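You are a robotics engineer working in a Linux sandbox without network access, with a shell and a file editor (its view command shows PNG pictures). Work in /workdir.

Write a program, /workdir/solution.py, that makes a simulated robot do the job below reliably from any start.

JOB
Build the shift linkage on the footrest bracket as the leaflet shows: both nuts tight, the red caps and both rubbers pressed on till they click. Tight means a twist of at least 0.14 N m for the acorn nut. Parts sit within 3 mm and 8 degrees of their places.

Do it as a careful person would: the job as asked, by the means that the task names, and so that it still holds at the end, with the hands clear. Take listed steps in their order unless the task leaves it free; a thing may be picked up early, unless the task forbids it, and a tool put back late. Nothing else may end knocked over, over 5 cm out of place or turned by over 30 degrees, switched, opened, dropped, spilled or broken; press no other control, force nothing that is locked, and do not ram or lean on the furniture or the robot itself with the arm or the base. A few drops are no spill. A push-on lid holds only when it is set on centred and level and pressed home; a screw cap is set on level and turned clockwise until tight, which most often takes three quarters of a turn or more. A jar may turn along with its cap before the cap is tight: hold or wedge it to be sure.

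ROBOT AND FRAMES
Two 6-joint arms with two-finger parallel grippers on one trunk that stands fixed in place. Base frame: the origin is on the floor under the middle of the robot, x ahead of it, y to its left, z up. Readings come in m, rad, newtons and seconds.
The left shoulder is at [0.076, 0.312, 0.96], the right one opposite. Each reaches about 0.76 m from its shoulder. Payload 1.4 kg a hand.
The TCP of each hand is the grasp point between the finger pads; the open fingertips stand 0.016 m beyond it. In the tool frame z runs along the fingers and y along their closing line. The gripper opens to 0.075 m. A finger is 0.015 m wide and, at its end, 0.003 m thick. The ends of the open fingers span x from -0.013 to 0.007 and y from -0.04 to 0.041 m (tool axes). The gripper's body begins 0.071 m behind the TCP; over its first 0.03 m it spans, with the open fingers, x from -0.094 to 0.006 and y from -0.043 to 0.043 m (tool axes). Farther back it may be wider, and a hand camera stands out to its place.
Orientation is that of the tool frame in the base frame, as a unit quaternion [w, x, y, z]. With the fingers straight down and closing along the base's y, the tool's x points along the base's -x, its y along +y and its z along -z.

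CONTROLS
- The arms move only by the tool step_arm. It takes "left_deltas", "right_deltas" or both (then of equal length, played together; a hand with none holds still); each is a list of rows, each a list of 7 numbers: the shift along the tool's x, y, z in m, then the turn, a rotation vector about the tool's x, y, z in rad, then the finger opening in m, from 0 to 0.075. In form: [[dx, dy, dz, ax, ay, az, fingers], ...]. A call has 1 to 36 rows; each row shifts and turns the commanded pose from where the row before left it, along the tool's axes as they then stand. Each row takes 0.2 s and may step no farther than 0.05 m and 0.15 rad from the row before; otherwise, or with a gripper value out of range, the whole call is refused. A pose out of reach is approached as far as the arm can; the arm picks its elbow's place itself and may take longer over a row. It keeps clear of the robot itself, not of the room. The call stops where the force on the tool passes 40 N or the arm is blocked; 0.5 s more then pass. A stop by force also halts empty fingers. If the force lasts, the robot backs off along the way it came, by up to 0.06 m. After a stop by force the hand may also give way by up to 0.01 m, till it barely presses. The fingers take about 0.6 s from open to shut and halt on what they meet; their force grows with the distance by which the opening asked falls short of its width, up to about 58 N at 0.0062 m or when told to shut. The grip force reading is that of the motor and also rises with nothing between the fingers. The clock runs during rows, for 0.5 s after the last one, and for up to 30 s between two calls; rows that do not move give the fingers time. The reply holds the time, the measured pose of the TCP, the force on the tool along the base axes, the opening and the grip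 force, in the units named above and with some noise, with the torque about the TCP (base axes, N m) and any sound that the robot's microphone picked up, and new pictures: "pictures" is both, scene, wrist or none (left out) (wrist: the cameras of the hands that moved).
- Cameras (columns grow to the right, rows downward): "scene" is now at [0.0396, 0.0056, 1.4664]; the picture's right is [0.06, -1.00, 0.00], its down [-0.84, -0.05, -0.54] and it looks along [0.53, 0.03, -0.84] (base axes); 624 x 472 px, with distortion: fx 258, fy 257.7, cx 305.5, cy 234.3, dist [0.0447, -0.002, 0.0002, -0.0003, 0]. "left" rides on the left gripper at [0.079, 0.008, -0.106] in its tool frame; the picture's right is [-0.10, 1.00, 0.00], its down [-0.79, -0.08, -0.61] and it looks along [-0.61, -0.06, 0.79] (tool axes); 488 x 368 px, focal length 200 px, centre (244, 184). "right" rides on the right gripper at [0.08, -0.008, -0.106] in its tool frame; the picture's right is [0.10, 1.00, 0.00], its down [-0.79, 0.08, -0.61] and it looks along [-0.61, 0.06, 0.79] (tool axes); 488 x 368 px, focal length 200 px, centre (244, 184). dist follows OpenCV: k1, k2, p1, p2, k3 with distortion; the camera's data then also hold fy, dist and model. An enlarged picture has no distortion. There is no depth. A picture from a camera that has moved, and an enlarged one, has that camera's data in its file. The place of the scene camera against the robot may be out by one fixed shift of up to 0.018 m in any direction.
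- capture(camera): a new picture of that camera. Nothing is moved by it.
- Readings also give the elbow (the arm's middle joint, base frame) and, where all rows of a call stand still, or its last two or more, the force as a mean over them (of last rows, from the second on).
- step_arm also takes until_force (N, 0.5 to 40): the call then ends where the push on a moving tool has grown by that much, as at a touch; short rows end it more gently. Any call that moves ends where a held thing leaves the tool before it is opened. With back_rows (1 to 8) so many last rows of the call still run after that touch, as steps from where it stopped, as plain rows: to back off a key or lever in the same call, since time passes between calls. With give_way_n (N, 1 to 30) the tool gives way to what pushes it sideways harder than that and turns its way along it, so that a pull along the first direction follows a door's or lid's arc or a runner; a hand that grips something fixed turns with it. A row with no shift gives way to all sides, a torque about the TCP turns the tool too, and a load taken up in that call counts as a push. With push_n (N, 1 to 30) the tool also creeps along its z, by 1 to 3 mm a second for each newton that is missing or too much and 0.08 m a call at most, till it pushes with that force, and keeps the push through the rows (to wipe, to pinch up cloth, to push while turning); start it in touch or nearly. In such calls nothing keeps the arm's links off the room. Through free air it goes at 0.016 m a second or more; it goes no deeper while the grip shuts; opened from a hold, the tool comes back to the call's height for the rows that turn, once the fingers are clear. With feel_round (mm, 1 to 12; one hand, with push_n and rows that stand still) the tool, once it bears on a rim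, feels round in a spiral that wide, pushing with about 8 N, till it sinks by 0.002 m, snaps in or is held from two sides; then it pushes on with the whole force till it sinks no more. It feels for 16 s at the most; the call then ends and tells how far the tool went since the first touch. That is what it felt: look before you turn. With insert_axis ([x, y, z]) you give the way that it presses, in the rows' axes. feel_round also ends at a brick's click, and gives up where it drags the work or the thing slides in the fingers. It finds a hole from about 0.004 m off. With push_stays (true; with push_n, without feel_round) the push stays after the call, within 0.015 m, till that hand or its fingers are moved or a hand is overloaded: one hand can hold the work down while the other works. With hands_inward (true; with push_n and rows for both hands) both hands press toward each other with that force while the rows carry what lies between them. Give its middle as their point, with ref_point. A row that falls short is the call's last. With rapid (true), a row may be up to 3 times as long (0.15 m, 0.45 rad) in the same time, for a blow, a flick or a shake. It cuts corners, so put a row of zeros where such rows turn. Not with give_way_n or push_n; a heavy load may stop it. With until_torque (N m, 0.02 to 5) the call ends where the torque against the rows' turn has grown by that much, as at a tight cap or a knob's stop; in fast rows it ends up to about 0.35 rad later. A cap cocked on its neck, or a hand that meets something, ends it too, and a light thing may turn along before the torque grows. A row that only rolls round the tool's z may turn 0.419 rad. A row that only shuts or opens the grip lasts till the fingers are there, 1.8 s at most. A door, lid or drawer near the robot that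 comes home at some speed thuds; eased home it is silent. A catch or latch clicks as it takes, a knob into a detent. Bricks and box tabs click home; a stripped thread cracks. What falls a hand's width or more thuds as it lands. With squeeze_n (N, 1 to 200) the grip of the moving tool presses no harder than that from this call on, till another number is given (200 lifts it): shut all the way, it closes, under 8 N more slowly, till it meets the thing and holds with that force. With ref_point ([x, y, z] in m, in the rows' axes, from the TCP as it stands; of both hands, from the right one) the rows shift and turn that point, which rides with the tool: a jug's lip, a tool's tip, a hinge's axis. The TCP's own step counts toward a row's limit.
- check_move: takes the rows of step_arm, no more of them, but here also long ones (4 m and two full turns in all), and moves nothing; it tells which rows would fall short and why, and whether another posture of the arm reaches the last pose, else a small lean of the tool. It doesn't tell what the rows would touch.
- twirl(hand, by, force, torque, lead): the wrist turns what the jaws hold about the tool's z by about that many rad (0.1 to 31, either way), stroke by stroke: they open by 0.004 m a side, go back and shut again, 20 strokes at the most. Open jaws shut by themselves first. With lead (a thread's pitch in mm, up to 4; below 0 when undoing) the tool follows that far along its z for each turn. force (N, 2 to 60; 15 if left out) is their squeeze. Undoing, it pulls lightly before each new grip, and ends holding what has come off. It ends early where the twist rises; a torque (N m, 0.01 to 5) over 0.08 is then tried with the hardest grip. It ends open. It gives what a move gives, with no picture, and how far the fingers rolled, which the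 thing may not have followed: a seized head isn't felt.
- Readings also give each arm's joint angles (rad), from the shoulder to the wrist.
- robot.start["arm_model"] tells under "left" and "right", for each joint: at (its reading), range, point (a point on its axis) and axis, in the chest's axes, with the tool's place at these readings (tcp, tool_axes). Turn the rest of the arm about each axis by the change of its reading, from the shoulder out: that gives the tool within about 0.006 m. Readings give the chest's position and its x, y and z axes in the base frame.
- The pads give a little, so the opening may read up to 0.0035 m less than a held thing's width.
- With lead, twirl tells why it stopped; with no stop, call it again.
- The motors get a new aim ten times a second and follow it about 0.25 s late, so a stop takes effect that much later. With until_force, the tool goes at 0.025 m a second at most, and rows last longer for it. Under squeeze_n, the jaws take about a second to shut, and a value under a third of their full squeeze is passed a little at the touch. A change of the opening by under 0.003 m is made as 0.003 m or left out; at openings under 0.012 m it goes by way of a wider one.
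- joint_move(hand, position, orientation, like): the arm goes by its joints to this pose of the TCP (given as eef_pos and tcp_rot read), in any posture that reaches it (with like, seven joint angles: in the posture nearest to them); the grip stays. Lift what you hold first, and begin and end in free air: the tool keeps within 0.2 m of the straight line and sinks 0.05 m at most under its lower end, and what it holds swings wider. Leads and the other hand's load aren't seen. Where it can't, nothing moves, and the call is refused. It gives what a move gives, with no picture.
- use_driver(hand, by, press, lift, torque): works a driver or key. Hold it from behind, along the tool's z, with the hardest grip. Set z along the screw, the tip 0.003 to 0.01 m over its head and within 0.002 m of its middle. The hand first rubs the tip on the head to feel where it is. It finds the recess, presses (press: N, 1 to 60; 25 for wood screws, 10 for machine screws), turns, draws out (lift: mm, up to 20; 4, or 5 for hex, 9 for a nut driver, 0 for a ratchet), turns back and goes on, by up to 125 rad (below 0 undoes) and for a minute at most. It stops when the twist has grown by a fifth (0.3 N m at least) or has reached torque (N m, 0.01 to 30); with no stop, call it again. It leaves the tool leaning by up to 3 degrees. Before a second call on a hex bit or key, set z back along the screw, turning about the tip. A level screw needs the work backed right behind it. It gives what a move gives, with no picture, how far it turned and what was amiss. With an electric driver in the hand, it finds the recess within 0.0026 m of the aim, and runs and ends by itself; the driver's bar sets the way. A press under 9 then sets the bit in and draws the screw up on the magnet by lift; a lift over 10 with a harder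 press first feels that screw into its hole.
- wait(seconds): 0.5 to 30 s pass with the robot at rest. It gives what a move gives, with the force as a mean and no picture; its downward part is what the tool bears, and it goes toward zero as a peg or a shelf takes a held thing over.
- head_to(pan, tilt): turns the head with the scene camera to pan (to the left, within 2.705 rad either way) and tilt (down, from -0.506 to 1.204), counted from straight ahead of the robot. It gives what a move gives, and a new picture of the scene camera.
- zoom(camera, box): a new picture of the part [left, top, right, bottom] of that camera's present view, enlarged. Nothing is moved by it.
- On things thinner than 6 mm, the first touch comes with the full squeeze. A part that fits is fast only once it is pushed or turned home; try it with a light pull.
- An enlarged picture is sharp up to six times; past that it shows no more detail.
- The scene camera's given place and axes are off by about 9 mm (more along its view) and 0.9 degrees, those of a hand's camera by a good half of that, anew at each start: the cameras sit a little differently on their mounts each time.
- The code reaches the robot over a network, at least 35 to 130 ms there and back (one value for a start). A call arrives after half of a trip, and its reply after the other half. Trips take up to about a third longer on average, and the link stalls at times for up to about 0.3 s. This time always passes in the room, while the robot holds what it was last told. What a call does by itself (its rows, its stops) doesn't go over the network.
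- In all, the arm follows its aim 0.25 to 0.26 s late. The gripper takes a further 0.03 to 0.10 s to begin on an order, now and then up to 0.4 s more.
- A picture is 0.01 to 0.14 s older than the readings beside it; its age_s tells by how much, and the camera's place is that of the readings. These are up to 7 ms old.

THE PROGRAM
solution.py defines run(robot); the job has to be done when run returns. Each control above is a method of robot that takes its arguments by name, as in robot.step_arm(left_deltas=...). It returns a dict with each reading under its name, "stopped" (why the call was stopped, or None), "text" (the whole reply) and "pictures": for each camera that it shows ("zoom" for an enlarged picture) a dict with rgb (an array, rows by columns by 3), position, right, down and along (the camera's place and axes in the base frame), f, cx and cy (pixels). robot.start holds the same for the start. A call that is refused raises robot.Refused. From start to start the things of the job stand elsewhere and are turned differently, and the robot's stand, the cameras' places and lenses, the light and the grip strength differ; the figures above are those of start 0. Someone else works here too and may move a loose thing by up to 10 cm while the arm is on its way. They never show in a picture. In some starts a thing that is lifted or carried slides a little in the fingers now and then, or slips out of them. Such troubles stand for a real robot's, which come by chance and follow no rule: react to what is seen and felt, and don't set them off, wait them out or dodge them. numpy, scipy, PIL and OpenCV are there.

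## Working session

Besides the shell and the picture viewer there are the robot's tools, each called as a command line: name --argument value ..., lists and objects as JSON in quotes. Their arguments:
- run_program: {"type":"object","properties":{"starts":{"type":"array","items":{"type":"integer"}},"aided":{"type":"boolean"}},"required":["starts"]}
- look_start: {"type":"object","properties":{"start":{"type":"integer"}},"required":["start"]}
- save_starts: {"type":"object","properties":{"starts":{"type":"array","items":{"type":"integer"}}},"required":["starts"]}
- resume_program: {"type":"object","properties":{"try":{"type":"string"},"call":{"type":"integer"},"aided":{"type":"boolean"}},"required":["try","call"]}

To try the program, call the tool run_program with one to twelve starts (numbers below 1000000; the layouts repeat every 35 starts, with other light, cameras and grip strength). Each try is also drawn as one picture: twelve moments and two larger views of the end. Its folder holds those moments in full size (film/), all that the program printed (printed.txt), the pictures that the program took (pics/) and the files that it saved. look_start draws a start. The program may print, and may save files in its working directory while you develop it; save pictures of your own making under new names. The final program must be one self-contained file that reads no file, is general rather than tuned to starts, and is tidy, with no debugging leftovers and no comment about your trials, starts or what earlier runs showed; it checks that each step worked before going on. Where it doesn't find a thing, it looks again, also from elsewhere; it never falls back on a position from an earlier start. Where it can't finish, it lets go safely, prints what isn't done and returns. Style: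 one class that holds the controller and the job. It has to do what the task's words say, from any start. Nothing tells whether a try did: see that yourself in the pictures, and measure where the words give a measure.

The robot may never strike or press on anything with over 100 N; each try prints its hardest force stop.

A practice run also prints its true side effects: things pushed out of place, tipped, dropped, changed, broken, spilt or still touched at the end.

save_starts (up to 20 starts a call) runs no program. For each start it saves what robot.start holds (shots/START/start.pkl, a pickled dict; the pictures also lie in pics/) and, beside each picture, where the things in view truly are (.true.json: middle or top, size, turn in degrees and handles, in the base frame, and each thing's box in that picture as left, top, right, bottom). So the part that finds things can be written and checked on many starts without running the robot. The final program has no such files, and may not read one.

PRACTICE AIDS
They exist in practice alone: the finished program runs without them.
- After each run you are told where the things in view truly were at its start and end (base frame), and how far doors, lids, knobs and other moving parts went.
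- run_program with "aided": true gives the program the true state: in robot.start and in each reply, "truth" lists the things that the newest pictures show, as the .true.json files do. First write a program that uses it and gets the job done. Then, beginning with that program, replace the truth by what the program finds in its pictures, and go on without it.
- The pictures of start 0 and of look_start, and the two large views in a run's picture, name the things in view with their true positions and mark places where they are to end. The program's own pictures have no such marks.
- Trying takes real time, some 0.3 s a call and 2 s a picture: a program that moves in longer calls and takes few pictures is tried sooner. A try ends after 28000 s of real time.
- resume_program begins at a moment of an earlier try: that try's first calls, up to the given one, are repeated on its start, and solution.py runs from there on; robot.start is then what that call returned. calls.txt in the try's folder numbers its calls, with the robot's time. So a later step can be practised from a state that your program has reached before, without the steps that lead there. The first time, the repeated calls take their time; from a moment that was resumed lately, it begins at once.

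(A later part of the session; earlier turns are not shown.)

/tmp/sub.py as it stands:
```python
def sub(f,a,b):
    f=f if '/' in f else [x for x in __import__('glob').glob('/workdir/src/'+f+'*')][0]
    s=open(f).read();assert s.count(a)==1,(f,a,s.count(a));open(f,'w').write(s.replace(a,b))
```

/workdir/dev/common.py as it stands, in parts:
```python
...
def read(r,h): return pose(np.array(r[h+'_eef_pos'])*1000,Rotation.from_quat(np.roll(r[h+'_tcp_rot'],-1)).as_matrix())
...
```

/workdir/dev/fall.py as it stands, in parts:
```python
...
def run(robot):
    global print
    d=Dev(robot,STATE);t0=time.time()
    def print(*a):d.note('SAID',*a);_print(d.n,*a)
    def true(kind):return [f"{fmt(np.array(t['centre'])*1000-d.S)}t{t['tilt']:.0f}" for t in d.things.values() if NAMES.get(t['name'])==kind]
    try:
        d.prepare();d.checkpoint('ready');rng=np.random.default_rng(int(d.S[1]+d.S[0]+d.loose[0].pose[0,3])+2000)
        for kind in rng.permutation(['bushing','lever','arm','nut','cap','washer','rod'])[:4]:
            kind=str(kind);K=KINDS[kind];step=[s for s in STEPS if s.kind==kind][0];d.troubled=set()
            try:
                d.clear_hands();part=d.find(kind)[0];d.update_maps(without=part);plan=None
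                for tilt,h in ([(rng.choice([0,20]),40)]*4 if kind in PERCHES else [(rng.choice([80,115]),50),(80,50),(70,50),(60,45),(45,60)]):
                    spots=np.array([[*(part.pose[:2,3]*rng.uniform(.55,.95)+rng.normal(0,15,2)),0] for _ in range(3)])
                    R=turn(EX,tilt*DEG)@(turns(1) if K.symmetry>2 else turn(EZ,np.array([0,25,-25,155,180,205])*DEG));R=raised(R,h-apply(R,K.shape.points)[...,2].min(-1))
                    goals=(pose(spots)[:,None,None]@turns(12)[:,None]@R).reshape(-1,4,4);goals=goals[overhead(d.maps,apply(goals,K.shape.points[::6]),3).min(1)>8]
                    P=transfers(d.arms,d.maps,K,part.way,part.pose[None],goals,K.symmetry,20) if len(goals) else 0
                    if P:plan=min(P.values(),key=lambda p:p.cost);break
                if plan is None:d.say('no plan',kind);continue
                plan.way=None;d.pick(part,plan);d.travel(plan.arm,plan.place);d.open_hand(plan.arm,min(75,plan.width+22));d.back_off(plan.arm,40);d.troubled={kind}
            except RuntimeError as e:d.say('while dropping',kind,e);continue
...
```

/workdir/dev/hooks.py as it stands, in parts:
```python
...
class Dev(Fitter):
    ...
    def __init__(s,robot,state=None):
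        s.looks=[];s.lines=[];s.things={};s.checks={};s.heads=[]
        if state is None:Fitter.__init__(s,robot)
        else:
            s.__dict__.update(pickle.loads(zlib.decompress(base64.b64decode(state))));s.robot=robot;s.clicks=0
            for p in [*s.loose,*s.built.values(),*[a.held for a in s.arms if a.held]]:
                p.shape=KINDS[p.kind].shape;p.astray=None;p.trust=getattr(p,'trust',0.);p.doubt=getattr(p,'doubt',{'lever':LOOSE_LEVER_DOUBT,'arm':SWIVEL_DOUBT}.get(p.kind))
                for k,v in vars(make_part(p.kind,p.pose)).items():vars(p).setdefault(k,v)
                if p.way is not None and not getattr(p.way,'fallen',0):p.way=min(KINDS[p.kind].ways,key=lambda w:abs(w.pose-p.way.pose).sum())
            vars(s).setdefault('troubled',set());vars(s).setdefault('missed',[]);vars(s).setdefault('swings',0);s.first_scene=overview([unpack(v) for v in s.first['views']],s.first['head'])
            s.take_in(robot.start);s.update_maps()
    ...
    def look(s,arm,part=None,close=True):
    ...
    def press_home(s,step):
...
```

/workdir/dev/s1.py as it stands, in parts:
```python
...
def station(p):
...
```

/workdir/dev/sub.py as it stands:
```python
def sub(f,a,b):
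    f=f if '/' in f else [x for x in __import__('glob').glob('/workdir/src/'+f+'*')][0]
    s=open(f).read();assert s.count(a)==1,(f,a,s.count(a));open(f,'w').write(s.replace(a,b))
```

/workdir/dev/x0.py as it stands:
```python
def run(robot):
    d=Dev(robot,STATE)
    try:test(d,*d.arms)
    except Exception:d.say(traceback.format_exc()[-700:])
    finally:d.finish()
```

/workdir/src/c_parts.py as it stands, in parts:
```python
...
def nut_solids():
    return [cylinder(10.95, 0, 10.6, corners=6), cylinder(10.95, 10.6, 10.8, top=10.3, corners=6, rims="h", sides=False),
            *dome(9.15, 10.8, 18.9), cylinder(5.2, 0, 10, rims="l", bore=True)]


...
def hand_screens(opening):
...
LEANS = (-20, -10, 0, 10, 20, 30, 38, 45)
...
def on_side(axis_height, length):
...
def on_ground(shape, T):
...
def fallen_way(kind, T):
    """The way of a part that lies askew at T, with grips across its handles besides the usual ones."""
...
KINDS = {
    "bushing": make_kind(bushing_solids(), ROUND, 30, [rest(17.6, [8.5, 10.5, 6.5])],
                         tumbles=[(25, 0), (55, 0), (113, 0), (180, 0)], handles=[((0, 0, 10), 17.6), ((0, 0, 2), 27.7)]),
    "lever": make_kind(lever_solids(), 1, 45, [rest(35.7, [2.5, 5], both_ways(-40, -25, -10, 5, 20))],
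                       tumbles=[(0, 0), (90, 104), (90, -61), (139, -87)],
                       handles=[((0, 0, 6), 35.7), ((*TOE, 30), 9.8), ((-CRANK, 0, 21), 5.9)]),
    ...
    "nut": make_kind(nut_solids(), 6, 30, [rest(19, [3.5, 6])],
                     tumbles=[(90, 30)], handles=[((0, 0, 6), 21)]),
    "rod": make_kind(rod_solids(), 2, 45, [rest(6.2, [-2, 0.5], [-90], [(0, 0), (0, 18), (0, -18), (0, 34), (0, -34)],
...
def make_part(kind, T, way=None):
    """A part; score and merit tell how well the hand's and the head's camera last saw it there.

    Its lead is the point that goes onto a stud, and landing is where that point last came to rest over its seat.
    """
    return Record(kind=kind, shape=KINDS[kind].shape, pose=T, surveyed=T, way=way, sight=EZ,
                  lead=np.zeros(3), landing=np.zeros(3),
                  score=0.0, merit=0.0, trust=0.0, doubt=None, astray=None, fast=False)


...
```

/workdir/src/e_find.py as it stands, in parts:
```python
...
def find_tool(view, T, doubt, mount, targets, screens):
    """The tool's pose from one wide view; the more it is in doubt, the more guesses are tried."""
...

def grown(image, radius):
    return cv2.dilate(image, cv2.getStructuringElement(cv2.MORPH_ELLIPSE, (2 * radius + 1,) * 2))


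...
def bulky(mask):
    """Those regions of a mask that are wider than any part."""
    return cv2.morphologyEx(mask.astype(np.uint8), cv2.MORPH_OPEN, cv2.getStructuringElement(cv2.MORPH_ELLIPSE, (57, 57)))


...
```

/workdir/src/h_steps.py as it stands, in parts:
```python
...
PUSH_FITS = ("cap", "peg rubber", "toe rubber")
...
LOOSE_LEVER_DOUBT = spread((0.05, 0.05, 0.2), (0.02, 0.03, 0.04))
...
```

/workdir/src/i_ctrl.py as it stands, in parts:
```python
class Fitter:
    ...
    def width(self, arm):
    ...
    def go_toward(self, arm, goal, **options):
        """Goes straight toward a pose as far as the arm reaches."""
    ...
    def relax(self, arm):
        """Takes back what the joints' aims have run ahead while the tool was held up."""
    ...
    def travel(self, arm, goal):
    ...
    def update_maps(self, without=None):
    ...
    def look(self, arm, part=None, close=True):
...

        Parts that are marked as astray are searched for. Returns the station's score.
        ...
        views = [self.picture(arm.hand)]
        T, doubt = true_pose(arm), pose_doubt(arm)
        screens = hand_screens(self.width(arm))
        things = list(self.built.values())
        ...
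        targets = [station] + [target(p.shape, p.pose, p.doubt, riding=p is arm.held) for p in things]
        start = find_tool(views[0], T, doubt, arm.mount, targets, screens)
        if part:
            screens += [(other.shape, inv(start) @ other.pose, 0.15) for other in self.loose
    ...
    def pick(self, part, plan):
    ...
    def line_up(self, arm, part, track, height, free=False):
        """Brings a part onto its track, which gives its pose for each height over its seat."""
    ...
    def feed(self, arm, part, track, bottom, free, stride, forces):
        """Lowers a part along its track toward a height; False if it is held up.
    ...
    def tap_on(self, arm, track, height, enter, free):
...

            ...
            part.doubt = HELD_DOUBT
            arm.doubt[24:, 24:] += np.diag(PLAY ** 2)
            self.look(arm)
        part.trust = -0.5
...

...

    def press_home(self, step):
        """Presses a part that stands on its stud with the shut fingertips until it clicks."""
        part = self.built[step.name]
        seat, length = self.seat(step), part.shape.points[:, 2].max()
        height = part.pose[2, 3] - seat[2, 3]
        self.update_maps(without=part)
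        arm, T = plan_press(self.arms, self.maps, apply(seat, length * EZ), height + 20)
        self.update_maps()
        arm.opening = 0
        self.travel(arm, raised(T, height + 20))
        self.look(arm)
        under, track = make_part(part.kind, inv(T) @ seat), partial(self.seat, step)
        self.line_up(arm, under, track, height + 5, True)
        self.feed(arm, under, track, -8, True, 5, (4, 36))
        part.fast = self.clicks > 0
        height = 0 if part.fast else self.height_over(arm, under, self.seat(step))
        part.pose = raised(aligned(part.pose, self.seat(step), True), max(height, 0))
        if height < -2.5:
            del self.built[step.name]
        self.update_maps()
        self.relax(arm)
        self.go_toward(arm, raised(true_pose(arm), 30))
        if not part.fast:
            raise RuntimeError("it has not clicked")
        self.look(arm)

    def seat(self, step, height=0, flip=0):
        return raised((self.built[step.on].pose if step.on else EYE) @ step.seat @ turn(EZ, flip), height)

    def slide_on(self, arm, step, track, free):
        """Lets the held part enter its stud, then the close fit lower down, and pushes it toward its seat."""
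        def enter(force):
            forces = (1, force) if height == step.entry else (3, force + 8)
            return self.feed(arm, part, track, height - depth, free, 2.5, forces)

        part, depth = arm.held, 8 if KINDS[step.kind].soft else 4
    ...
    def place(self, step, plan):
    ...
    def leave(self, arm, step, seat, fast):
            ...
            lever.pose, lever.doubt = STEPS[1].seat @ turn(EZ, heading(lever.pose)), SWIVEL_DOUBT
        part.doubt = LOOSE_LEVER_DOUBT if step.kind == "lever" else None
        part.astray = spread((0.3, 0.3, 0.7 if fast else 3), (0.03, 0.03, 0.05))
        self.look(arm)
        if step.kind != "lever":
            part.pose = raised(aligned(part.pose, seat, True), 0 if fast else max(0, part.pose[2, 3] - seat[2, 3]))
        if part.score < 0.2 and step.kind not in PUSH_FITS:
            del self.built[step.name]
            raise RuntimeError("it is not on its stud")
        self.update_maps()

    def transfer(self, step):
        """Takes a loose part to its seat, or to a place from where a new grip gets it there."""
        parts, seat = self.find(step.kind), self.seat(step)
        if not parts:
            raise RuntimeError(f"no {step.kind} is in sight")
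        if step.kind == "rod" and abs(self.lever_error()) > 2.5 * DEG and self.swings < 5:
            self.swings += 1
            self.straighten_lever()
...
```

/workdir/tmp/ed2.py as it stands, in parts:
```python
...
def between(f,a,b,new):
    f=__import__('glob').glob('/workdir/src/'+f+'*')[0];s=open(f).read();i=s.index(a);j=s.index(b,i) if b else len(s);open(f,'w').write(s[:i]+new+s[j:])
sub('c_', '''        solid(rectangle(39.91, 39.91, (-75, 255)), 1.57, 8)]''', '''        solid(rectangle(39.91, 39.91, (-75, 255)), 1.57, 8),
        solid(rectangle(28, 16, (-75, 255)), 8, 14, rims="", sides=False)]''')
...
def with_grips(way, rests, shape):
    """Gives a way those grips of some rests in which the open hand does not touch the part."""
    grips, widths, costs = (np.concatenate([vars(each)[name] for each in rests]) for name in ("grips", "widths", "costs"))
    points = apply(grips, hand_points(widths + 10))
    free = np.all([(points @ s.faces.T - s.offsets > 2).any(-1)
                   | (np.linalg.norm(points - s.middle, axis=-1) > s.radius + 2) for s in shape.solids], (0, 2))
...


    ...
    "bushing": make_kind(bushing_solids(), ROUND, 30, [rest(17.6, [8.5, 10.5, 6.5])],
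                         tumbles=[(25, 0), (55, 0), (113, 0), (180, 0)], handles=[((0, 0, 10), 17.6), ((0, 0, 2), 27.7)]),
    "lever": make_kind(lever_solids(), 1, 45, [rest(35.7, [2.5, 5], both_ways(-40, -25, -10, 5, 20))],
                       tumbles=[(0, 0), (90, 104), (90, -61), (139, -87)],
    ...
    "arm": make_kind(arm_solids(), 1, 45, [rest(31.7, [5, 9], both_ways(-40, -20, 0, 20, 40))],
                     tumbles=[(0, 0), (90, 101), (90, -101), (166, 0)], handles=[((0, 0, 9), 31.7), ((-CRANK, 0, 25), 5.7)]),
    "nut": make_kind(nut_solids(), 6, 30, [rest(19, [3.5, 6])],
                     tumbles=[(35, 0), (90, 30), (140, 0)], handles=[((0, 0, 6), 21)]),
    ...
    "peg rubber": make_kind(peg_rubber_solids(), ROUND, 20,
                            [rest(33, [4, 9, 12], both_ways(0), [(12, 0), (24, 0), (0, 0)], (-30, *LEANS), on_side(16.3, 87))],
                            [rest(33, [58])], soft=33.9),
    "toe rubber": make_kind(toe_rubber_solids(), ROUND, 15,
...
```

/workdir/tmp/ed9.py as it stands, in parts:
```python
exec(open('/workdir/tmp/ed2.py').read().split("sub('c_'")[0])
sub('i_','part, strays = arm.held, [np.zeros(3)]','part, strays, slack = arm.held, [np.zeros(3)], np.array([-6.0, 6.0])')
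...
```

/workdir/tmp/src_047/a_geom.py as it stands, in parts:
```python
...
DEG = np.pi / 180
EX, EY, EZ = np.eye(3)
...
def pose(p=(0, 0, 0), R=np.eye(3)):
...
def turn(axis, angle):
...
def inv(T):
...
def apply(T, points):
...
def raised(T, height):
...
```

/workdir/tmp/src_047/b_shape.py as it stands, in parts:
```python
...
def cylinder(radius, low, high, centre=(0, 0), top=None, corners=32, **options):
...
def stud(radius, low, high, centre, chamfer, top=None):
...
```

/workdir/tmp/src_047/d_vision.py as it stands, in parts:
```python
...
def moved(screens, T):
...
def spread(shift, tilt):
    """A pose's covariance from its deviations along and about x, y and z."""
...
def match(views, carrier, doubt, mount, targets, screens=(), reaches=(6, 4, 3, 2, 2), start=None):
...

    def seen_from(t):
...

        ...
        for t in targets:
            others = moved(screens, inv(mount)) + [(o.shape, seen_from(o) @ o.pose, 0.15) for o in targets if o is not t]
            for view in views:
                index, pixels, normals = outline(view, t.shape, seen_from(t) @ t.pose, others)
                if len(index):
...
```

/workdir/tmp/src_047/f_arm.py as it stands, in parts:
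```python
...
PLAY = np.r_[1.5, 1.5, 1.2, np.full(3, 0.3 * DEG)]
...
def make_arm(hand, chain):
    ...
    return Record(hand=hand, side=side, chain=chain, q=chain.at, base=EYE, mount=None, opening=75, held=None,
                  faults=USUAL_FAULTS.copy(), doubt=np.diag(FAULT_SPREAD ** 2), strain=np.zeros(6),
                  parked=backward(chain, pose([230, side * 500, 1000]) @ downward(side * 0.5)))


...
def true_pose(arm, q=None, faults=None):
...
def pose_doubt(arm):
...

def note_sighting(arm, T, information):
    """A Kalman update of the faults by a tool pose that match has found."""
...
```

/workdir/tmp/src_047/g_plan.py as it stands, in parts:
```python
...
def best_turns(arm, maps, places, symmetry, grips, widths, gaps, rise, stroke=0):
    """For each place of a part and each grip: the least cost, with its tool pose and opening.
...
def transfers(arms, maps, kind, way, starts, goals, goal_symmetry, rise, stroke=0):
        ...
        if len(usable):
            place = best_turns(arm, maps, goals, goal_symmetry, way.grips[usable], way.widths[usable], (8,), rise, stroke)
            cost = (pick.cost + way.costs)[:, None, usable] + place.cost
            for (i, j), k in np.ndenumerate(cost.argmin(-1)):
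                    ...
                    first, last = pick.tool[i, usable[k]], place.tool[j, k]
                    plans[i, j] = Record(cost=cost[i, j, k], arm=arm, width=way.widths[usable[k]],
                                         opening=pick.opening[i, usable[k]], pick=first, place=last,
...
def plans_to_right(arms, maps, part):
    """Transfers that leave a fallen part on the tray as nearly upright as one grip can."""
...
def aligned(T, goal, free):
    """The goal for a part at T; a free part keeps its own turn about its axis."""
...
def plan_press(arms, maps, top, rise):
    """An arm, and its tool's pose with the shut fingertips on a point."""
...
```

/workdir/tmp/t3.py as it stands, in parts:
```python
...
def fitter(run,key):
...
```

```bash
cd /workdir && cp -r src tmp/src_050 && cat > tmp/e51.py <<'EOF'
exec(open('/workdir/tmp/ed2.py').read().split("sub('c_'")[0])
sub('i_', '''        T, doubt = true_pose(arm), pose_doubt(arm)
        screens = hand_screens(self.width(arm))''','''        T, screens = true_pose(arm), hand_screens(self.width(arm))''')
sub('i_', '''        start = find_tool(views[0], T, doubt, arm.mount, targets, screens)
        if part:''','''        start = find_tool(views[0], T, pose_doubt(arm), arm.mount, targets, screens)
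        if station.score < 0.75 * arm.score:
            note_jolt(arm)
            start = find_tool(views[0], T, pose_doubt(arm), arm.mount, targets, screens)
        arm.score, doubt = station.score, pose_doubt(arm)
        if part:''')
sub('i_', '''            arm.doubt[24:, 24:] += np.diag(PLAY ** 2)
''','''            note_jolt(arm)
''')
sub('f_', '''def note_sighting(''','''def note_jolt(arm):
    """A change of load may have thrown the joints to the other side of their play."""
    arm.doubt[24:, 24:] += np.diag(PLAY ** 2)


def note_sighting(''')
sub('f_', '''strain=np.zeros(6),
''','''strain=np.zeros(6), score=0.0,
''')
between('i_', '''    def press_home(self, step):''','''    def seat(self, step''','''    def press_home(self, step):
        """Presses a part that stands on its stud with the shut fingertips until it clicks.

        One that is seen down on its seat after bearing the full push twice is home as well.
        """
        part = self.built[step.name]
        seat, length = self.seat(step), part.shape.points[:, 2].max()
        height = part.pose[2, 3] - seat[2, 3]
        self.update_maps(without=part)
        arm, T = plan_press(self.arms, self.maps, apply(seat, length * EZ), height + 20)
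        self.update_maps()
        arm.opening = 0
        self.travel(arm, raised(T, height + 20))
        self.look(arm)
        under, track = make_part(part.kind, inv(T) @ seat), partial(self.seat, step)
        self.line_up(arm, under, track, height + 5, True)
        slid_off = self.feed(arm, under, track, -8, True, 5, (4, 36))
        part.fast = self.clicks > 0
        reached = 0 if part.fast else under.landing[2]
        part.pose = raised(aligned(part.pose, track(), True), max(reached, 0))
        self.update_maps()
        self.relax(arm)
        self.go_toward(arm, raised(true_pose(arm), 30))
        self.inspect(arm, step, track())
        if part.fast:
            return
        if reached < -2.5 and part.score < 0.2:
            del self.built[step.name]
            raise RuntimeError("it is not on its stud")
        part.presses += not slid_off and reached < 1.5
        part.fast = part.presses == 2
        if not part.fast:
            raise RuntimeError("no click was heard")

''')
between('i_', '''        part.doubt = LOOSE_LEVER_DOUBT if step.kind == "lever" else None''','''    def transfer(self, step''','''        part.doubt = LOOSE_LEVER_DOUBT if step.kind == "lever" else None
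        self.inspect(arm, step, seat)
        if part.score < 0.2 and step.kind not in PUSH_FITS:
            del self.built[step.name]
            raise RuntimeError("it is not on its stud")

    def inspect(self, arm, step, seat):
        """Looks how a part stands on its stud."""
        part = self.built[step.name]
        part.astray = spread((0.3, 0.3, 0.7 if part.fast else 3), (0.03, 0.03, 0.05))
        self.look(arm)
        if step.kind != "lever":
            height = 0 if part.fast else max(0, part.pose[2, 3] - seat[2, 3])
            part.pose = raised(aligned(part.pose, seat, True), height)
        self.update_maps()

''')
sub('c_','''trust=0.0, doubt=None, astray=None, fast=False)''','''trust=0.0, doubt=None, astray=None, fast=False, presses=0)''')
sub('c_','''tumbles=[(90, 30)], handles''','''tumbles=[(90, 30), (120, 30), (160, 0)], handles''')
EOF
cat tmp/ed2.py | head -12; python3 tmp/e51.py; sed -i "s/vars(s).setdefault('troubled',set());/[vars(a).setdefault('score',0.) for a in s.arms];vars(s).setdefault('troubled',set());/" dev/hooks.py; python3 dev/build.py r1; grep -n "survey\|SAID\|TRUTH" runs/050_start4/log.txt | sed -n 8,24p | cut -c1-220; cat tmp/t3.py
```

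```text
exec(open('/workdir/dev/sub.py').read())
def between(f,a,b,new):
    f=__import__('glob').glob('/workdir/src/'+f+'*')[0];s=open(f).read();i=s.index(a);j=s.index(b,i) if b else len(s);open(f,'w').write(s[:i]+new+s[j:])
sub('c_', '''        solid(rectangle(39.91, 39.91, (-75, 255)), 1.57, 8)]''', '''        solid(rectangle(39.91, 39.91, (-75, 255)), 1.57, 8),
        solid(rectangle(28, 16, (-75, 255)), 8, 14, rims="", sides=False)]''')
sub('c_', '''            *dome(9.15, 10.8, 18.9)]''', '''            *dome(9.15, 10.8, 18.9), cylinder(5.2, 0, 10, rims="l", bore=True)]''')
sub('c_', '''cylinder(7.5, 11.7, 14, top=1, rims="")]''', '''cylinder(7.5, 11.7, 14, top=1, rims=""), cylinder(3.2, 0, 9, rims="l", bore=True)]''')
between('c_', 'def make_kind(', 'def make_part(', '''def make_way(T, symmetry, fallen=False):
    """How a part rests: turned tells whether its heading matters, lying whether its ends can be mixed up."""
    lying = abs(T[2, 2]) < 0.5 and not fallen
    return Record(pose=T, fallen=fallen, lying=lying, turned=symmetry < ROUND or lying or fallen)

164: 229 TRUTH bus[-5.0 40.0 35.0]t3 lev[11.0 29.0 55.0]t4y1
255: 346 CHECKPOINT survey346
257: 354 TRUTH bus[-5.0 40.0 35.0]t3 lev[10.0 28.0 54.0]t6y0 was[-5.0 40.0 45.0]t5
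290: 395 CHECKPOINT survey395
292: 403 TRUTH lev[10.0 28.0 54.0]t6y0 was[-5.0 40.0 45.0]t6
365: 494 CHECKPOINT survey494
367: 502 TRUTH bus[-5.0 40.0 35.0]t4 lev[10.0 28.0 54.0]t6y0 was[-5.0 40.0 45.0]t6 arm[-23.0 -100.0 42.0]t0y1
389: 529 SAID pivot nut: the nut has slipped out of the fingers
391: 530 CHECKPOINT survey530
393: 538 TRUTH bus[-5.0 40.0 35.0]t4 lev[10.0 28.0 54.0]t6y0 was[-5.0 40.0 45.0]t6 arm[-23.0 -100.0 42.0]t0y1 nut[64.0 179.0 9.0]t161
402: 548 SAID pivot nut: the nut is not where it was seen
404: 549 CHECKPOINT survey549
406: 557 TRUTH lev[10.0 28.0 54.0]t6y0 was[-5.0 40.0 45.0]t6 arm[-23.0 -100.0 42.0]t0y1 nut[64.0 179.0 9.0]t161
413: 564 SAID pivot nut: the nut is not where it was seen
415: 565 CHECKPOINT survey565
417: 573 TRUTH bus[-5.0 40.0 35.0]t4 lev[10.0 28.0 54.0]t6y0 was[-5.0 40.0 45.0]t6 arm[-23.0 -100.0 42.0]t0y1 nut[64.0 179.0 9.0]t161
469: 639 CHECKPOINT survey639
exec(open('/workdir/dev/common.py').read());src('c_parts','e_find','f_arm','g_plan','h_steps','i_ctrl')
def fitter(run,key):
    st=pickle.load(open(f'/workdir/runs/{run}/checks.pkl','rb'))[str(key)][1];F=Fitter.__new__(Fitter);F.__dict__.update(st)
    for p in [*F.loose,*F.built.values(),*[a.held for a in F.arms if a.held]]:
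        p.shape=KINDS[p.kind].shape
        for k,v in vars(make_part(p.kind,p.pose)).items():vars(p).setdefault(k,v)
        if p.way is not None and not getattr(p.way,'fallen',0):p.way=min(KINDS[p.kind].ways,key=lambda w:abs(w.pose-p.way.pose).sum())
    vars(F).setdefault('missed',[]);F.update_maps();return F
```

```bash
cd /workdir && export OMP_NUM_THREADS=1 && python3 dev/fg.py 050_start4:survey530 050_start4:survey549 050_start4:survey565; sed -n 380,392p runs/050_start4/log.txt | cut -c1-200
```

```text
050_start4:survey530 11s ['1.60 t0/0 e2', '1.32 t162/161 e1'] | ['1.60 t0/0 e2', '1.60 t0/0 e2', '1.60 t0/0 e2', '1.32 t162/161 e1', '1.32 t162/161 e1', '1.31 t162/161 e1', '1.31 t162/161 e1']
050_start4:survey549 11s ['1.60 t0/0 e2', '1.30 t162/161 e1'] | ['1.60 t0/0 e2', '1.60 t0/0 e2', '1.60 t0/0 e2', '1.30 t162/161 e1', '1.30 t162/161 e1', '1.30 t162/161 e1', '1.30 t162/161 e1']
050_start4:survey565 10s ['1.60 t0/0 e2', '1.32 t162/161 e1'] | ['1.60 t0/0 e2', '1.60 t0/0 e2', '1.60 t0/0 e2', '1.32 t162/161 e1', '1.32 t162/161 e1', '1.32 t162/161 e1', '1.32 t162/161 e1']
 519     look sc 0.73/720 d [0.3 -0.9 0.6 0.1 0.1 -0.1] aim -1.9 built 0.00 0.00 0.00 0.00 lv -0.2/1.7 nut 0.50 at [26.5 171.0 -0.0] 32.2
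 520 step l 2 cmd [0.0 0.1 -0.0] at [26.2 171.8 20.2] F [-3.3 0.2 0.6] T [-0.02 -0.02  0.03] w 33.9/0   
 522     look sc 0.75/687 d [-0.2 -0.2 -0.3 0.1 -0.1 0.0] aim -2.1 built 0.00 0.00 0.00 0.00 lv -0.2/1.7 nut 0.53 at [26.9 171.0 0.2] 33.2
 523 step l 3 cmd [0.0 0.0 0.0] at [26.0 170.8 20.1] F [-1.2 -0.1 0.3] T [ 0.   -0.02 -0.02] w 18.5/28 {'squeeze_n': 30}  
 525     look sc 0.79/677 d [-0.1 0.6 -0.4 -0.0 0.1 0.1] aim -1.9 built 0.00 0.00 0.00 0.00 lv -0.2/1.7 nut 0.52 at [26.2 171.8 0.1] 38.0
 526 step l 5 cmd [0.6 0.3 25.2] at [23.0 171.1 38.0] F [2.6 -0.6 -0.7] T [ 0.01 -0.03  0.01] w 18.5/27   
 528     look sc 0.82/852 d [-0.2 0.4 -0.9 -0.0 0.1 -0.0] aim -8.7 built 0.70 0.94 0.00 0.00 lv -0.2/1.7 held 0.67 slid [-0.2 -0.1 -0.1 -0.1 -0.7 -0.1] at [23.0 172.0 17.6] tilt [0.4 -0.7] yaw 32.8 TR
 528 PLACE pivot nut
 529 step l 24 cmd [67.6 -96.0 61.2] at [25.5 172.2 137.8] F [0.0 1.1 0.8] T [ 0.   -0.02 -0.01] w 0.0/44  stopped in row 5 (left hand): the held thing left the tool; the commanded pose is now the mea
 529 SAID pivot nut: the nut has slipped out of the fingers
 530 step l 23 cmd [-307.0 251.2 108.7] at [-282.0 416.4 256.6] F [0.5 0.5 0.1] T [ 0.02 -0.01  0.04] w 0.0/43   
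 530 CHECKPOINT survey530
 538 SURVEY rod 1.07 cap 1.84 cap 1.34 peg 1.54 t0.34 toe 1.69 t0.32 nut 1.60 nut 1.14 F89(4mm) lever -0.5 shift arm 1.7
```

View /workdir/tmp/a.png

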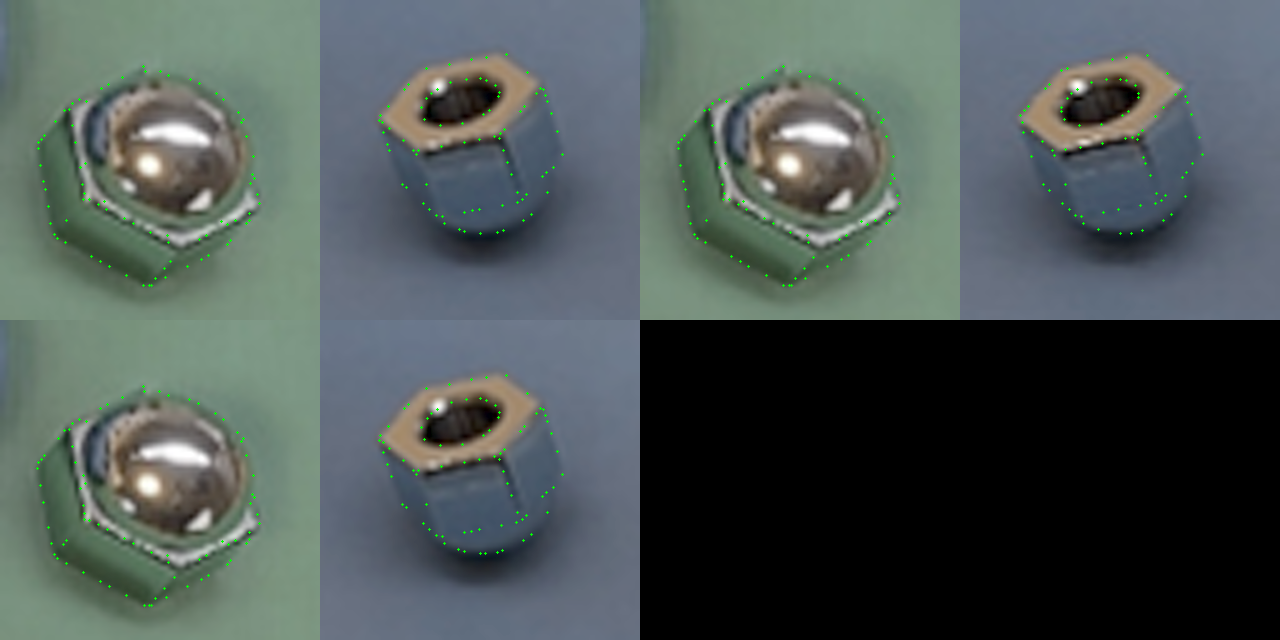

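```bash
cd /workdir && export OMP_NUM_THREADS=1 && cat > tmp/t51.py <<'EOF'
__name__='x';exec(open('/workdir/dev/ff.py').read());exec(open('/workdir/tmp/t3.py').read().split('\n',1)[1])
F=fitter('050_start4','survey530');K=KINDS['nut'];F.loose=[p for p in F.loose if p.kind!='nut'];F.update_maps()
rng=np.random.default_rng(0)
for tilt in (161,120,90):
  for k in range(5):
    T=pose([rng.uniform(-70,80),rng.choice([-1,1])*rng.uniform(170,290),0])@turn(EZ,rng.uniform(0,6.3))@on_ground(K.shape,turn(EY,tilt*DEG)@turn(EZ,0 if tilt>150 else 30*DEG))
    p=make_part('nut',T,fallen_way(K,T));t0=time.time();P=plans_to_right(F.arms,F.maps,p);b=min(P,key=lambda b:b.total,default=None)
    print(tilt,T[:2,3].round(),f'grips {len(p.way.grips)} plans {len(P)} {time.time()-t0:.0f}s',b and f'{b.arm.hand} cost {b.cost:.1f} w{b.width} left {np.arccos(min(1,b.goal[2,2]))/DEG:.0f} at {b.goal[:3,3].round()} pick z{b.pick[:3,2]} y{b.pick[2,1]:.2f} place z{b.place[:3,2]}',flush=True)
EOF
python3 tmp/t51.py
```

```text
161 [ 26. 175.] grips 64 plans 329 0s left cost 0.0 w21.0 left 107 at [ 38. 190.  13.] pick z[ 0.1  -0.41 -0.91] y-0.28 place z[ 0.69  0.   -0.72]
161 [  52. -280.] grips 64 plans 0 0s None
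161 [ 39. 282.] grips 64 plans 395 0s left cost 0.4 w21.0 left 94 at [-20. 272.  12.] pick z[ 0.57  0.5  -0.65] y-0.28 place z[-0.   -0.49 -0.87]
161 [-70. 273.] grips 64 plans 0 0s None
161 [ 39. 274.] grips 64 plans 449 0s left cost 1.4 w21.0 left 80 at [ 44. 270.  11.] pick z[ 0.68  0.19 -0.71] y0.00 place z[ 0.29 -0.5  -0.81]
120 [ -25. -221.] grips 64 plans 315 0s right cost 1.2 w21.0 left 67 at [ -31. -270.    9.] pick z[ 0.  0. -1.] y0.00 place z[ 0.8  0.  -0.6]
120 [ -51. -248.] grips 64 plans 390 0s right cost 1.5 w21.0 left 40 at [ -20. -278.    6.] pick z[ 0.52  0.47 -0.71] y0.00 place z[ 0.    0.57 -0.82]
120 [-12. 290.] grips 64 plans 324 0s left cost 0.7 w21.0 left 67 at [-26. 270.   9.] pick z[ 0.  0. -1.] y0.00 place z[ 0.4  -0.69 -0.6 ]
120 [ 33. 253.] grips 64 plans 394 0s left cost 1.3 w21.0 left 40 at [ 46. 267.   6.] pick z[ 0.54 -0.45 -0.71] y-0.00 place z[ 0.29 -0.5  -0.82]
120 [-50. 257.] grips 64 plans 277 0s left cost 1.7 w21.0 left 40 at [-20. 268.   6.] pick z[ 0.7   0.12 -0.71] y0.00 place z[-0.   -0.57 -0.82]
90 [ -23. -277.] grips 64 plans 336 0s right cost 0.3 w21.0 left 39 at [ -27. -274.    6.] pick z[ 0. -0. -1.] y-0.00 place z[ 0.68  0.39 -0.62]
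90 [ -16. -239.] grips 64 plans 374 0s right cost 0.9 w21.0 left 26 at [ -25. -270.    8.] pick z[ 0.08 -0.16 -0.98] y0.00 place z[ 0.81 -0.   -0.58]
90 [ 19. 217.] grips 64 plans 294 0s left cost 0.9 w21.0 left 39 at [-28. 190.   6.] pick z[ 0. -0. -1.] y-0.00 place z[ 0.78  0.   -0.62]
90 [ -36. -245.] grips 64 plans 338 0s right cost 0.4 w21.0 left 39 at [ -28. -270.    6.] pick z[ 0.  0. -1.] y0.00 place z[ 0.78 -0.   -0.62]
90 [  55. -199.] grips 64 plans 191 0s right cost 1.3 w18.84097522740447 left 51 at [  40. -200.    7.] pick z[ 0.34  0.36 -0.87] y0.00 place z[ 0.54  0.5  -0.68]
```

```bash
cd /workdir && cat src/a_*.py src/b_*.py; python3 dev/build.py; awk 'length>120{print FILENAME":"FNR": "length}' src/*.py
```

```text
"""Builds the shift linkage on the footrest bracket with two arms and three cameras.

Lengths are in mm and angles in rad. Poses are 4 x 4 matrices in the work frame, which has its
origin on the tray floor under the middle of the bracket, y along the bracket and z up.
"""
import re
from functools import partial
from itertools import product
from types import SimpleNamespace as Record

import cv2
import numpy as np
from scipy.spatial.transform import Rotation

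DEG = np.pi / 180
EX, EY, EZ = np.eye(3)
EYE = np.eye(4)
HANDS = ("left", "right")


# ---------------------------------------------------------------- rigid motions

def unit(v):
    return v / np.maximum(np.linalg.norm(v, axis=-1, keepdims=True), 1e-12)


def rot(vector):
    vector = np.array(vector, float)
    return Rotation.from_rotvec(vector.reshape(-1, 3)).as_matrix().reshape(*vector.shape, 3)


def rotvec(R):
    return Rotation.from_matrix(np.array(R).reshape(-1, 3, 3)).as_rotvec().reshape(R.shape[:-1])


def pose(p=(0, 0, 0), R=np.eye(3)):
    p = np.asarray(p, float)
    T = np.zeros((*np.broadcast_shapes(p.shape[:-1], R.shape[:-2]), 4, 4))
    T[..., :3, :3], T[..., :3, 3], T[..., 3, 3] = R, p, 1
    return T


def turn(axis, angle):
    return pose(R=rot(np.multiply.outer(angle, axis)))


def inv(T):
    R = np.swapaxes(T[..., :3, :3], -1, -2)
    return pose(-(R @ T[..., :3, 3:])[..., 0], R)


def apply(T, points):
    points = np.asarray(points, float)
    shift = T[..., :3, 3] if points.ndim == 1 else T[..., None, :3, 3]
    return points @ np.swapaxes(T[..., :3, :3], -1, -2) + shift


def nudged(T, step):
    """T shifted, and turned about its own origin, by a step along the outer axes."""
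    return pose(T[..., :3, 3] + step[..., :3], rot(step[..., 3:]) @ T[..., :3, :3])


def gap(A, B):
    """The step that nudges A into B."""
    R = B[..., :3, :3] @ np.swapaxes(A[..., :3, :3], -1, -2)
    return np.concatenate([B[..., :3, 3] - A[..., :3, 3], rotvec(R)], -1)


def raised(T, height):
    return pose(np.multiply.outer(height, EZ)) @ T


def wrap(angle, period=2 * np.pi):
    return (angle + period / 2) % period - period / 2


def angle_about(axis, a, b):
    def dot(u, v):
        return (u * v).sum(-1)
    return np.arctan2(dot(np.cross(a, b), axis), dot(a, b) - dot(a, axis) * dot(b, axis))


def heading(T):
    return np.arctan2(T[..., 1, 0], T[..., 0, 0])


def downward(yaw, lean=0.0):
    """Fingers down with the camera on the side opposite yaw; they lean toward yaw by lean."""
    return turn(EZ, yaw) @ turn(EY, np.pi - np.asarray(lean))


# ---------------------------------------------------------------- arm kinematics

def make_chain(model, chest):
    used = [0, 1, 3, 4, 5, 6]
    points = (np.array(model["point"])[used] + chest) * 1000
    axes = unit(np.array(model["axis"])[used])
    axes[2] = axes[3] = axes[1]
    tool = pose((np.array(model["tcp"]) + chest) * 1000,
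                Rotation.from_matrix(np.transpose(model["tool_axes"])).as_matrix())
    wrist = points[5] + axes[5] * ((points[4] - points[5]) @ axes[5])
    return Record(at=np.array(model["at"])[used], limits=np.array(model["range"])[used],
                  points=points, axes=axes, tool=tool, wrist=wrist)


def forward(chain, q):
    """Tool poses and Jacobians for joint angles."""
    T, axes, points = EYE, [], []
    for axis, point, angle in zip(chain.axes, chain.points, np.moveaxis(q - chain.at, -1, 0)):
        T = T @ pose(point) @ turn(axis, angle) @ pose(-point)
        axes.append(T[..., :3, :3] @ axis)
        points.append(apply(T, point))
    T = T @ chain.tool
    columns = [np.concatenate([np.cross(a, T[..., :3, 3] - p), a], -1) for a, p in zip(axes, points)]
    return T, np.stack(columns, -1)


def backward(chain, T):
    """Joint angles for tool poses; the elbow's is NaN where the arm is too short."""
    p, a = chain.points, chain.axes
    out = unit(np.cross(a[1], EZ))
    out *= np.sign(out @ (chain.wrist - p[0]))
    up = np.cross(a[1], out)

    def flat(v):
        return v @ out + 1j * (v @ up)

    M = T @ inv(chain.tool)
    swing = angle_about(a[0], out, apply(M, chain.wrist) - p[0])
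    M = pose(p[0]) @ turn(a[0], -swing) @ pose(-p[0]) @ M
    roll_axis = M[..., :3, :3] @ a[5]
    bend_axis = unit(np.cross(a[1], roll_axis)) * np.sign(np.cross(a[1], a[5]) @ a[4])
    pitch = np.angle(flat(bend_axis) / flat(a[4]))
    reach = flat(apply(M, chain.wrist) - p[1]) - flat(chain.wrist - p[3]) * np.exp(1j * pitch)
    upper, fore = flat(p[2] - p[1]), flat(p[3] - p[2])
    with np.errstate(invalid="ignore"):
        fold = np.arccos((abs(reach) ** 2 - abs(upper) ** 2 - abs(fore) ** 2) / (2 * abs(upper * fore)))
    elbow = fold * np.sign(np.angle(fore / upper)) - np.angle(fore / upper)
    shoulder = np.angle(reach) - np.angle(upper + fore * np.exp(1j * elbow))
    R = rot(np.multiply.outer(pitch, a[1]))
    bend = angle_about(bend_axis, R @ a[5], roll_axis)
    roll = angle_about(roll_axis, bend_axis, M[..., :3, :3] @ a[4])
    q = chain.at + np.stack([swing, shoulder, elbow, pitch - shoulder - elbow, bend, roll], -1)
    middle = chain.limits.mean(1)
    return middle + wrap(q - middle)


def joint_room(chain, q):
    """How far the nearest joint is from its limit."""
    room = np.minimum(q - chain.limits[:, 0], chain.limits[:, 1] - q)
    return np.nan_to_num(room, nan=-1.0).min(-1)


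# ---------------------------------------------------------------- shapes

def circle(radius, at=(0, 0), corners=32, span=(0, 360)):
    angles = np.linspace(*span, corners, endpoint=span != (0, 360)) * DEG
    return np.c_[np.cos(angles), np.sin(angles)] * radius + at


def rectangle(length, width, at=(0, 0), radius=0):
    corners = np.array([[1, 1], [-1, 1], [-1, -1], [1, -1]]) * [length / 2 - radius, width / 2 - radius]
    if not radius:
        return corners + at
    return np.vstack([circle(radius, c + at, 6, (90 * k, 90 * k + 90)) for k, c in enumerate(corners)])


def solid(outline, low, high, top=None, at=EYE, rims="lh", bore=False, sides=True):
    """A convex outline drawn up from low to high. rims names the ends that show as edges."""
    count = len(outline)
    A = np.c_[outline, np.full(count, low)]
    B = np.c_[outline if top is None else top, np.full(count, high)]
    A2, B2, up = np.roll(A, -1, 0), np.roll(B, -1, 0), np.tile(EZ, (count, 1))
    normals = unit(np.cross(A2 - A + B2 - B, B - A))
    before = np.roll(normals, 1, 0)
    edges = [np.zeros((0, 13))]
    if "l" in rims:
        edges.append(np.c_[A, A2, -up if bore else normals, -up, np.zeros(count)])
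    if "h" in rims:
        edges.append(np.c_[B, B2, up if bore else normals, up, np.zeros(count)])
    if sides and not bore:
        edges.append(np.c_[A, B, normals, before, (normals * before).sum(1) > 0.85])
    edges, R = np.vstack(edges), at[:3, :3]
    faces = np.vstack([normals, -EZ, EZ]) @ R.T
    corners = apply(at, np.vstack([A, B]))
    middle = corners.mean(0)
    return Record(
        edges=np.c_[apply(at, edges[:, :3]), apply(at, edges[:, 3:6]),
                    edges[:, 6:9] @ R.T, edges[:, 9:12] @ R.T, edges[:, 12]],
        faces=faces, offsets=(faces * apply(at, np.vstack([A, A[0], B[0]]))).sum(1), bore=bore,
        corners=corners, middle=middle, radius=np.linalg.norm(corners - middle, axis=1).max())


def cylinder(radius, low, high, centre=(0, 0), top=None, corners=32, **options):
    top = None if top is None else circle(top, centre, corners)
    return solid(circle(radius, centre, corners), low, high, top, **options)


def dome(radius, low, high, centre=(0, 0), tiers=5):
    """Half an ellipsoid; the seams between its tiers show only where they lie on its outline."""
    angles = np.linspace(0, 1.45, tiers + 1)
    radii, levels = radius * np.cos(angles), low + (high - low) * np.sin(angles)
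    solids = [cylinder(radii[k], *levels[k:k + 2], centre, radii[k + 1], 24, rims="h") for k in range(tiers)]
    for lower, upper in zip(solids, solids[1:] + solids[-1:]):
        lower.edges[:24, 9:12], lower.edges[:24, 12] = upper.faces[:24], 1
    return solids


def stud(radius, low, high, centre, chamfer, top=None):
    return [cylinder(radius, low, high - chamfer, centre, corners=20, rims=""),
            cylinder(radius, high - chamfer, high, centre, top or radius - chamfer, 20, rims="h")]


def bar(length, half_width, height, direction):
    outline = np.vstack([[12, -half_width], circle(half_width, (length, 0), 9, (-90, 90)), [12, half_width]])
    return solid(outline, 0, height, at=turn(EZ, direction))


def make_shape(solids, like=None):
    """Solids together with points along their edges."""
    edges = np.vstack([s.edges for s in solids])
    owner = np.concatenate([np.full(len(s.edges), k) for k, s in enumerate(solids)])
    counts = np.maximum(1, np.linalg.norm(edges[:, 3:6] - edges[:, :3], axis=1).round()).astype(int)
    index = np.repeat(np.arange(len(edges)), counts)
    share = np.concatenate([(np.arange(n) + 0.5) / n for n in counts])
    if like is not None:
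        index, share = like.index, like.share
    edges, owner = edges[index], owner[index]
    points = edges[:, :3] + (edges[:, 3:6] - edges[:, :3]) * share[:, None]
    keep = np.ones(len(points), bool)
    for k, s in enumerate(solids):
        if not s.bore and like is None:
            depth = points @ s.faces.T - s.offsets
            buried = (depth < 0.05).all(1) & ((depth > -0.3).sum(1) <= 1)
            keep &= ~(buried & (owner != k) & ~np.array([o.bore for o in solids])[owner])
    edges = edges[keep]
    return Record(solids=[s for s in solids if not s.bore], points=points[keep], index=index[keep], share=share[keep],
                  along=unit(edges[:, 3:6] - edges[:, :3]), normals=(edges[:, 6:9], edges[:, 9:12]),
                  smooth=edges[:, 12] > 0)


def squashed(shape, direction, factor):
    stretch = np.eye(3) + (factor - 1) * np.outer(direction, direction)
    back = np.linalg.inv(stretch)
    solids = [Record(**{**vars(s), "faces": s.faces @ back}) for s in shape.solids]
    return Record(**{**vars(shape), "solids": solids, "points": shape.points @ stretch,
                     "normals": [normals @ back for normals in shape.normals]})


def hidden(shape, eye, points, slack=0.15):
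    """Which points the shape covers, seen from eye; a negative slack widens the shape."""
    rays = points - eye
    lengths = (rays * rays).sum(1)
    covered = np.zeros(len(points), bool)
    for s in shape.solids:
        share = np.clip(rays @ (s.middle - eye) / lengths, 0, 1)
        miss = eye + share[:, None] * rays - s.middle
        near = np.flatnonzero(((miss * miss).sum(1) < (s.radius + 2) ** 2) & ~covered)
        if len(near):
            speed = rays[near] @ s.faces.T
            with np.errstate(all="ignore"):
                meet = (s.offsets - slack - s.faces @ eye) / speed
            enter = np.maximum(np.where(speed < 0, meet, 0).max(1), 0)
            covered[near] = enter < np.minimum(np.where(speed >= 0, meet, 1).min(1), 1)
    return covered


src/c_parts.py:62: 121
src/c_parts.py:185: 122
src/c_parts.py:228: 122
src/c_parts.py:235: 125
src/c_parts.py:244: 127
src/d_vision.py:117: 121
src/e_find.py:181: 122
src/g_plan.py:98: 122
```

```bash
cd /workdir && cat > tmp/e52.py <<'EOF'
exec(open('/workdir/tmp/ed2.py').read().split("sub('c_'")[0])
sub('c_','''    return [cylinder(10.95, 0, 10.6, corners=6), cylinder(10.95, 10.6, 10.8, top=10.3, corners=6, rims="h", sides=False),
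''','''    return [cylinder(10.95, 0, 10.6, corners=6),
            cylinder(10.95, 10.6, 10.8, top=10.3, corners=6, rims="h", sides=False),
''')
sub('c_','''    grips, widths, costs = (np.concatenate([vars(each)[name] for each in rests]) for name in ("grips", "widths", "costs"))
''','''    grips, widths, costs = (np.concatenate([vars(each)[name] for each in rests])
                            for name in ("grips", "widths", "costs"))
''')
sub('c_','''(180, 0)], handles=[((0, 0, 10), 17.6)''','''(180, 0)],
                         handles=[((0, 0, 10), 17.6)''')
sub('c_','''(166, 0)], handles=''','''(166, 0)],
                     handles=''')
sub('c_','''[(12, 0), (24, 0), (0, 0)], (-30, *LEANS), on_side(16.3, 87))],''','''[(12, 0), (24, 0), (0, 0)], (-30, *LEANS),
                                  on_side(16.3, 87))],''')
sub('d_','''            others = moved(screens, inv(mount)) + [(o.shape, seen_from(o) @ o.pose, 0.15) for o in targets if o is not t]
''','''            others = moved(screens, inv(mount))
            others += [(o.shape, seen_from(o) @ o.pose, 0.15) for o in targets if o is not t]
''')
sub('e_','''    return cv2.morphologyEx(mask.astype(np.uint8), cv2.MORPH_OPEN, cv2.getStructuringElement(cv2.MORPH_ELLIPSE, (57, 57)))
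''','''    return cv2.morphologyEx(mask.astype(np.uint8), cv2.MORPH_OPEN, disc(28))
''')
sub('e_','''def grown(image, radius):
    return cv2.dilate(image, cv2.getStructuringElement(cv2.MORPH_ELLIPSE, (2 * radius + 1,) * 2))
''','''def disc(radius):
    return cv2.getStructuringElement(cv2.MORPH_ELLIPSE, (2 * radius + 1,) * 2)


def grown(image, radius):
    return cv2.dilate(image, disc(radius))
''')
sub('g_','''            place = best_turns(arm, maps, goals, goal_symmetry, way.grips[usable], way.widths[usable], (8,), rise, stroke)
''','''            grips, widths = way.grips[usable], way.widths[usable]
            place = best_turns(arm, maps, goals, goal_symmetry, grips, widths, (8,), rise, stroke)
''')
sub('g_','''width=way.widths[usable[k]],''','''width=widths[k],''')
EOF
python3 tmp/e52.py; awk 'length>120{print FILENAME":"FNR": "length}' src/*.py; cat dev/drop.py | head -20; ls dev; grep -l "slipped" runs/*/log.txt
```

```text
def run(robot):
    d=Dev(robot,STATE);t0=time.time()
    try:
        d.prepare();d.checkpoint('ready');rng=np.random.default_rng(int(d.S[1])+1000);todo=list(d.loose);d.survey=lambda:None
        for part in todo:
            if 'rubber' in part.kind:continue
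            K=KINDS[part.kind]
            try:
                d.clear_hands();d.update_maps(without=part);plan=None
                if part.kind in PERCHES:
                    goal=pose([rng.uniform(7,12),rng.uniform(-5,5),25])@part.pose@turn(EZ,.12)
                    plan=transfers(d.arms,d.maps,K,part.way,part.pose[None],goal[None],1,20).get((0,0))
                else:
                    spots=free_places(d.maps,KINDS['arm'],KINDS['arm'].ways[0])[:,:3,3];spots=np.unique(spots.round(),axis=0)
                    spots=spots[(abs(spots[:,1])>150)&(spots[:,1]*part.pose[1,3]>0)];spots=spots[np.argsort(np.linalg.norm(spots-part.pose[:3,3],axis=1))[:3]]
                    for tilt,h in ((rng.choice([80,115]),45),(80,45),(70,40),(60,30)):
                        R=turn(EX,tilt*DEG)@(turns(1) if K.symmetry>2 else turn(EZ,np.array([0,25,-25,155,180,205])*DEG));R=raised(R,h-apply(R,K.shape.points)[...,2].min(-1))
                        goals=(pose(spots)[:,None,None]@turns(12)[:,None]@R).reshape(-1,4,4)
                        P=transfers(d.arms,d.maps,K,part.way,part.pose[None],goals,K.symmetry,20)
                        if P:plan=min(P.values(),key=lambda p:p.cost);break
base.py
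build.py
bundle.py
cmp.py
cmp2.py
common.py
crop.py
d1.py
drop.py
e1.py
e2.py
e3.py
e4.py
e5.py
e6.py
f1.py
fall.py
ff.py
fg.py
fp.py
fr.py
h2.py
h3.py
h4.py
h5.py
h6.py
h7.py
h8.py
h9.py
hd.py
hooks.py
k1.py
k2.py
k3.py
k4.py
k5.py
k6.py
k7.py
k8.py
k9.py
lg.py
lk.py
lv.py
lz.py
m1.py
m2.py
m3.py
m4.py
m5.py
m6.py
n1.py
n2.py
n3.py
n4.py
n5.py
p1.py
p2.py
p3.py
probe.py
q1.py
q2.py
q3.py
r1.py
r2.py
refit.py
s1.py
s2.py
show.py
st.py
steady.py
sub.py
truth.py
vis.py
x0.py
x1.py
x2.py
x3.py
x4.py
x5.py
x6.py
runs/042_start11/log.txt
runs/042_start6/log.txt
runs/042_start8/log.txt
runs/042_start9/log.txt
runs/045_start12/log.txt
runs/045_start4/log.txt
runs/045_start9/log.txt
runs/047_start15/log.txt
runs/050_start12/log.txt
runs/050_start4/log.txt
runs/050_start6/log.txt
```

```bash
cd /workdir && sed -i "s/+2000)/+3000)/; s/for kind in rng.permutation(\['bushing','lever','arm','nut','cap','washer','rod'\])\[:4\]:/for kind in ['nut',*rng.permutation(['bushing','lever','arm','cap','cap','washer','rod'])[:3]]:/; s/\[(rng.choice(\[80,115\]),50),(80,50)/[(rng.choice([30,80,115]),rng.choice([50,90])),(80,50)/" dev/fall.py && grep -n "rng" dev/fall.py | cut -c1-220 && python3 dev/build.py fall && python3 -c "import ast;ast.parse(open('solution.py').read())"
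```

```text
8:        d.prepare();d.checkpoint('ready');rng=np.random.default_rng(int(d.S[1]+d.S[0]+d.loose[0].pose[0,3])+3000)
9:        for kind in ['nut',*rng.permutation(['bushing','lever','arm','cap','cap','washer','rod'])[:3]]:
13:                for tilt,h in ([(rng.choice([0,20]),40)]*4 if kind in PERCHES else [(rng.choice([30,80,115]),rng.choice([50,90])),(80,50),(70,50),(60,45),(45,60)]):
14:                    spots=np.array([[*(part.pose[:2,3]*rng.uniform(.55,.95)+rng.normal(0,15,2)),0] for _ in range(3)])
```

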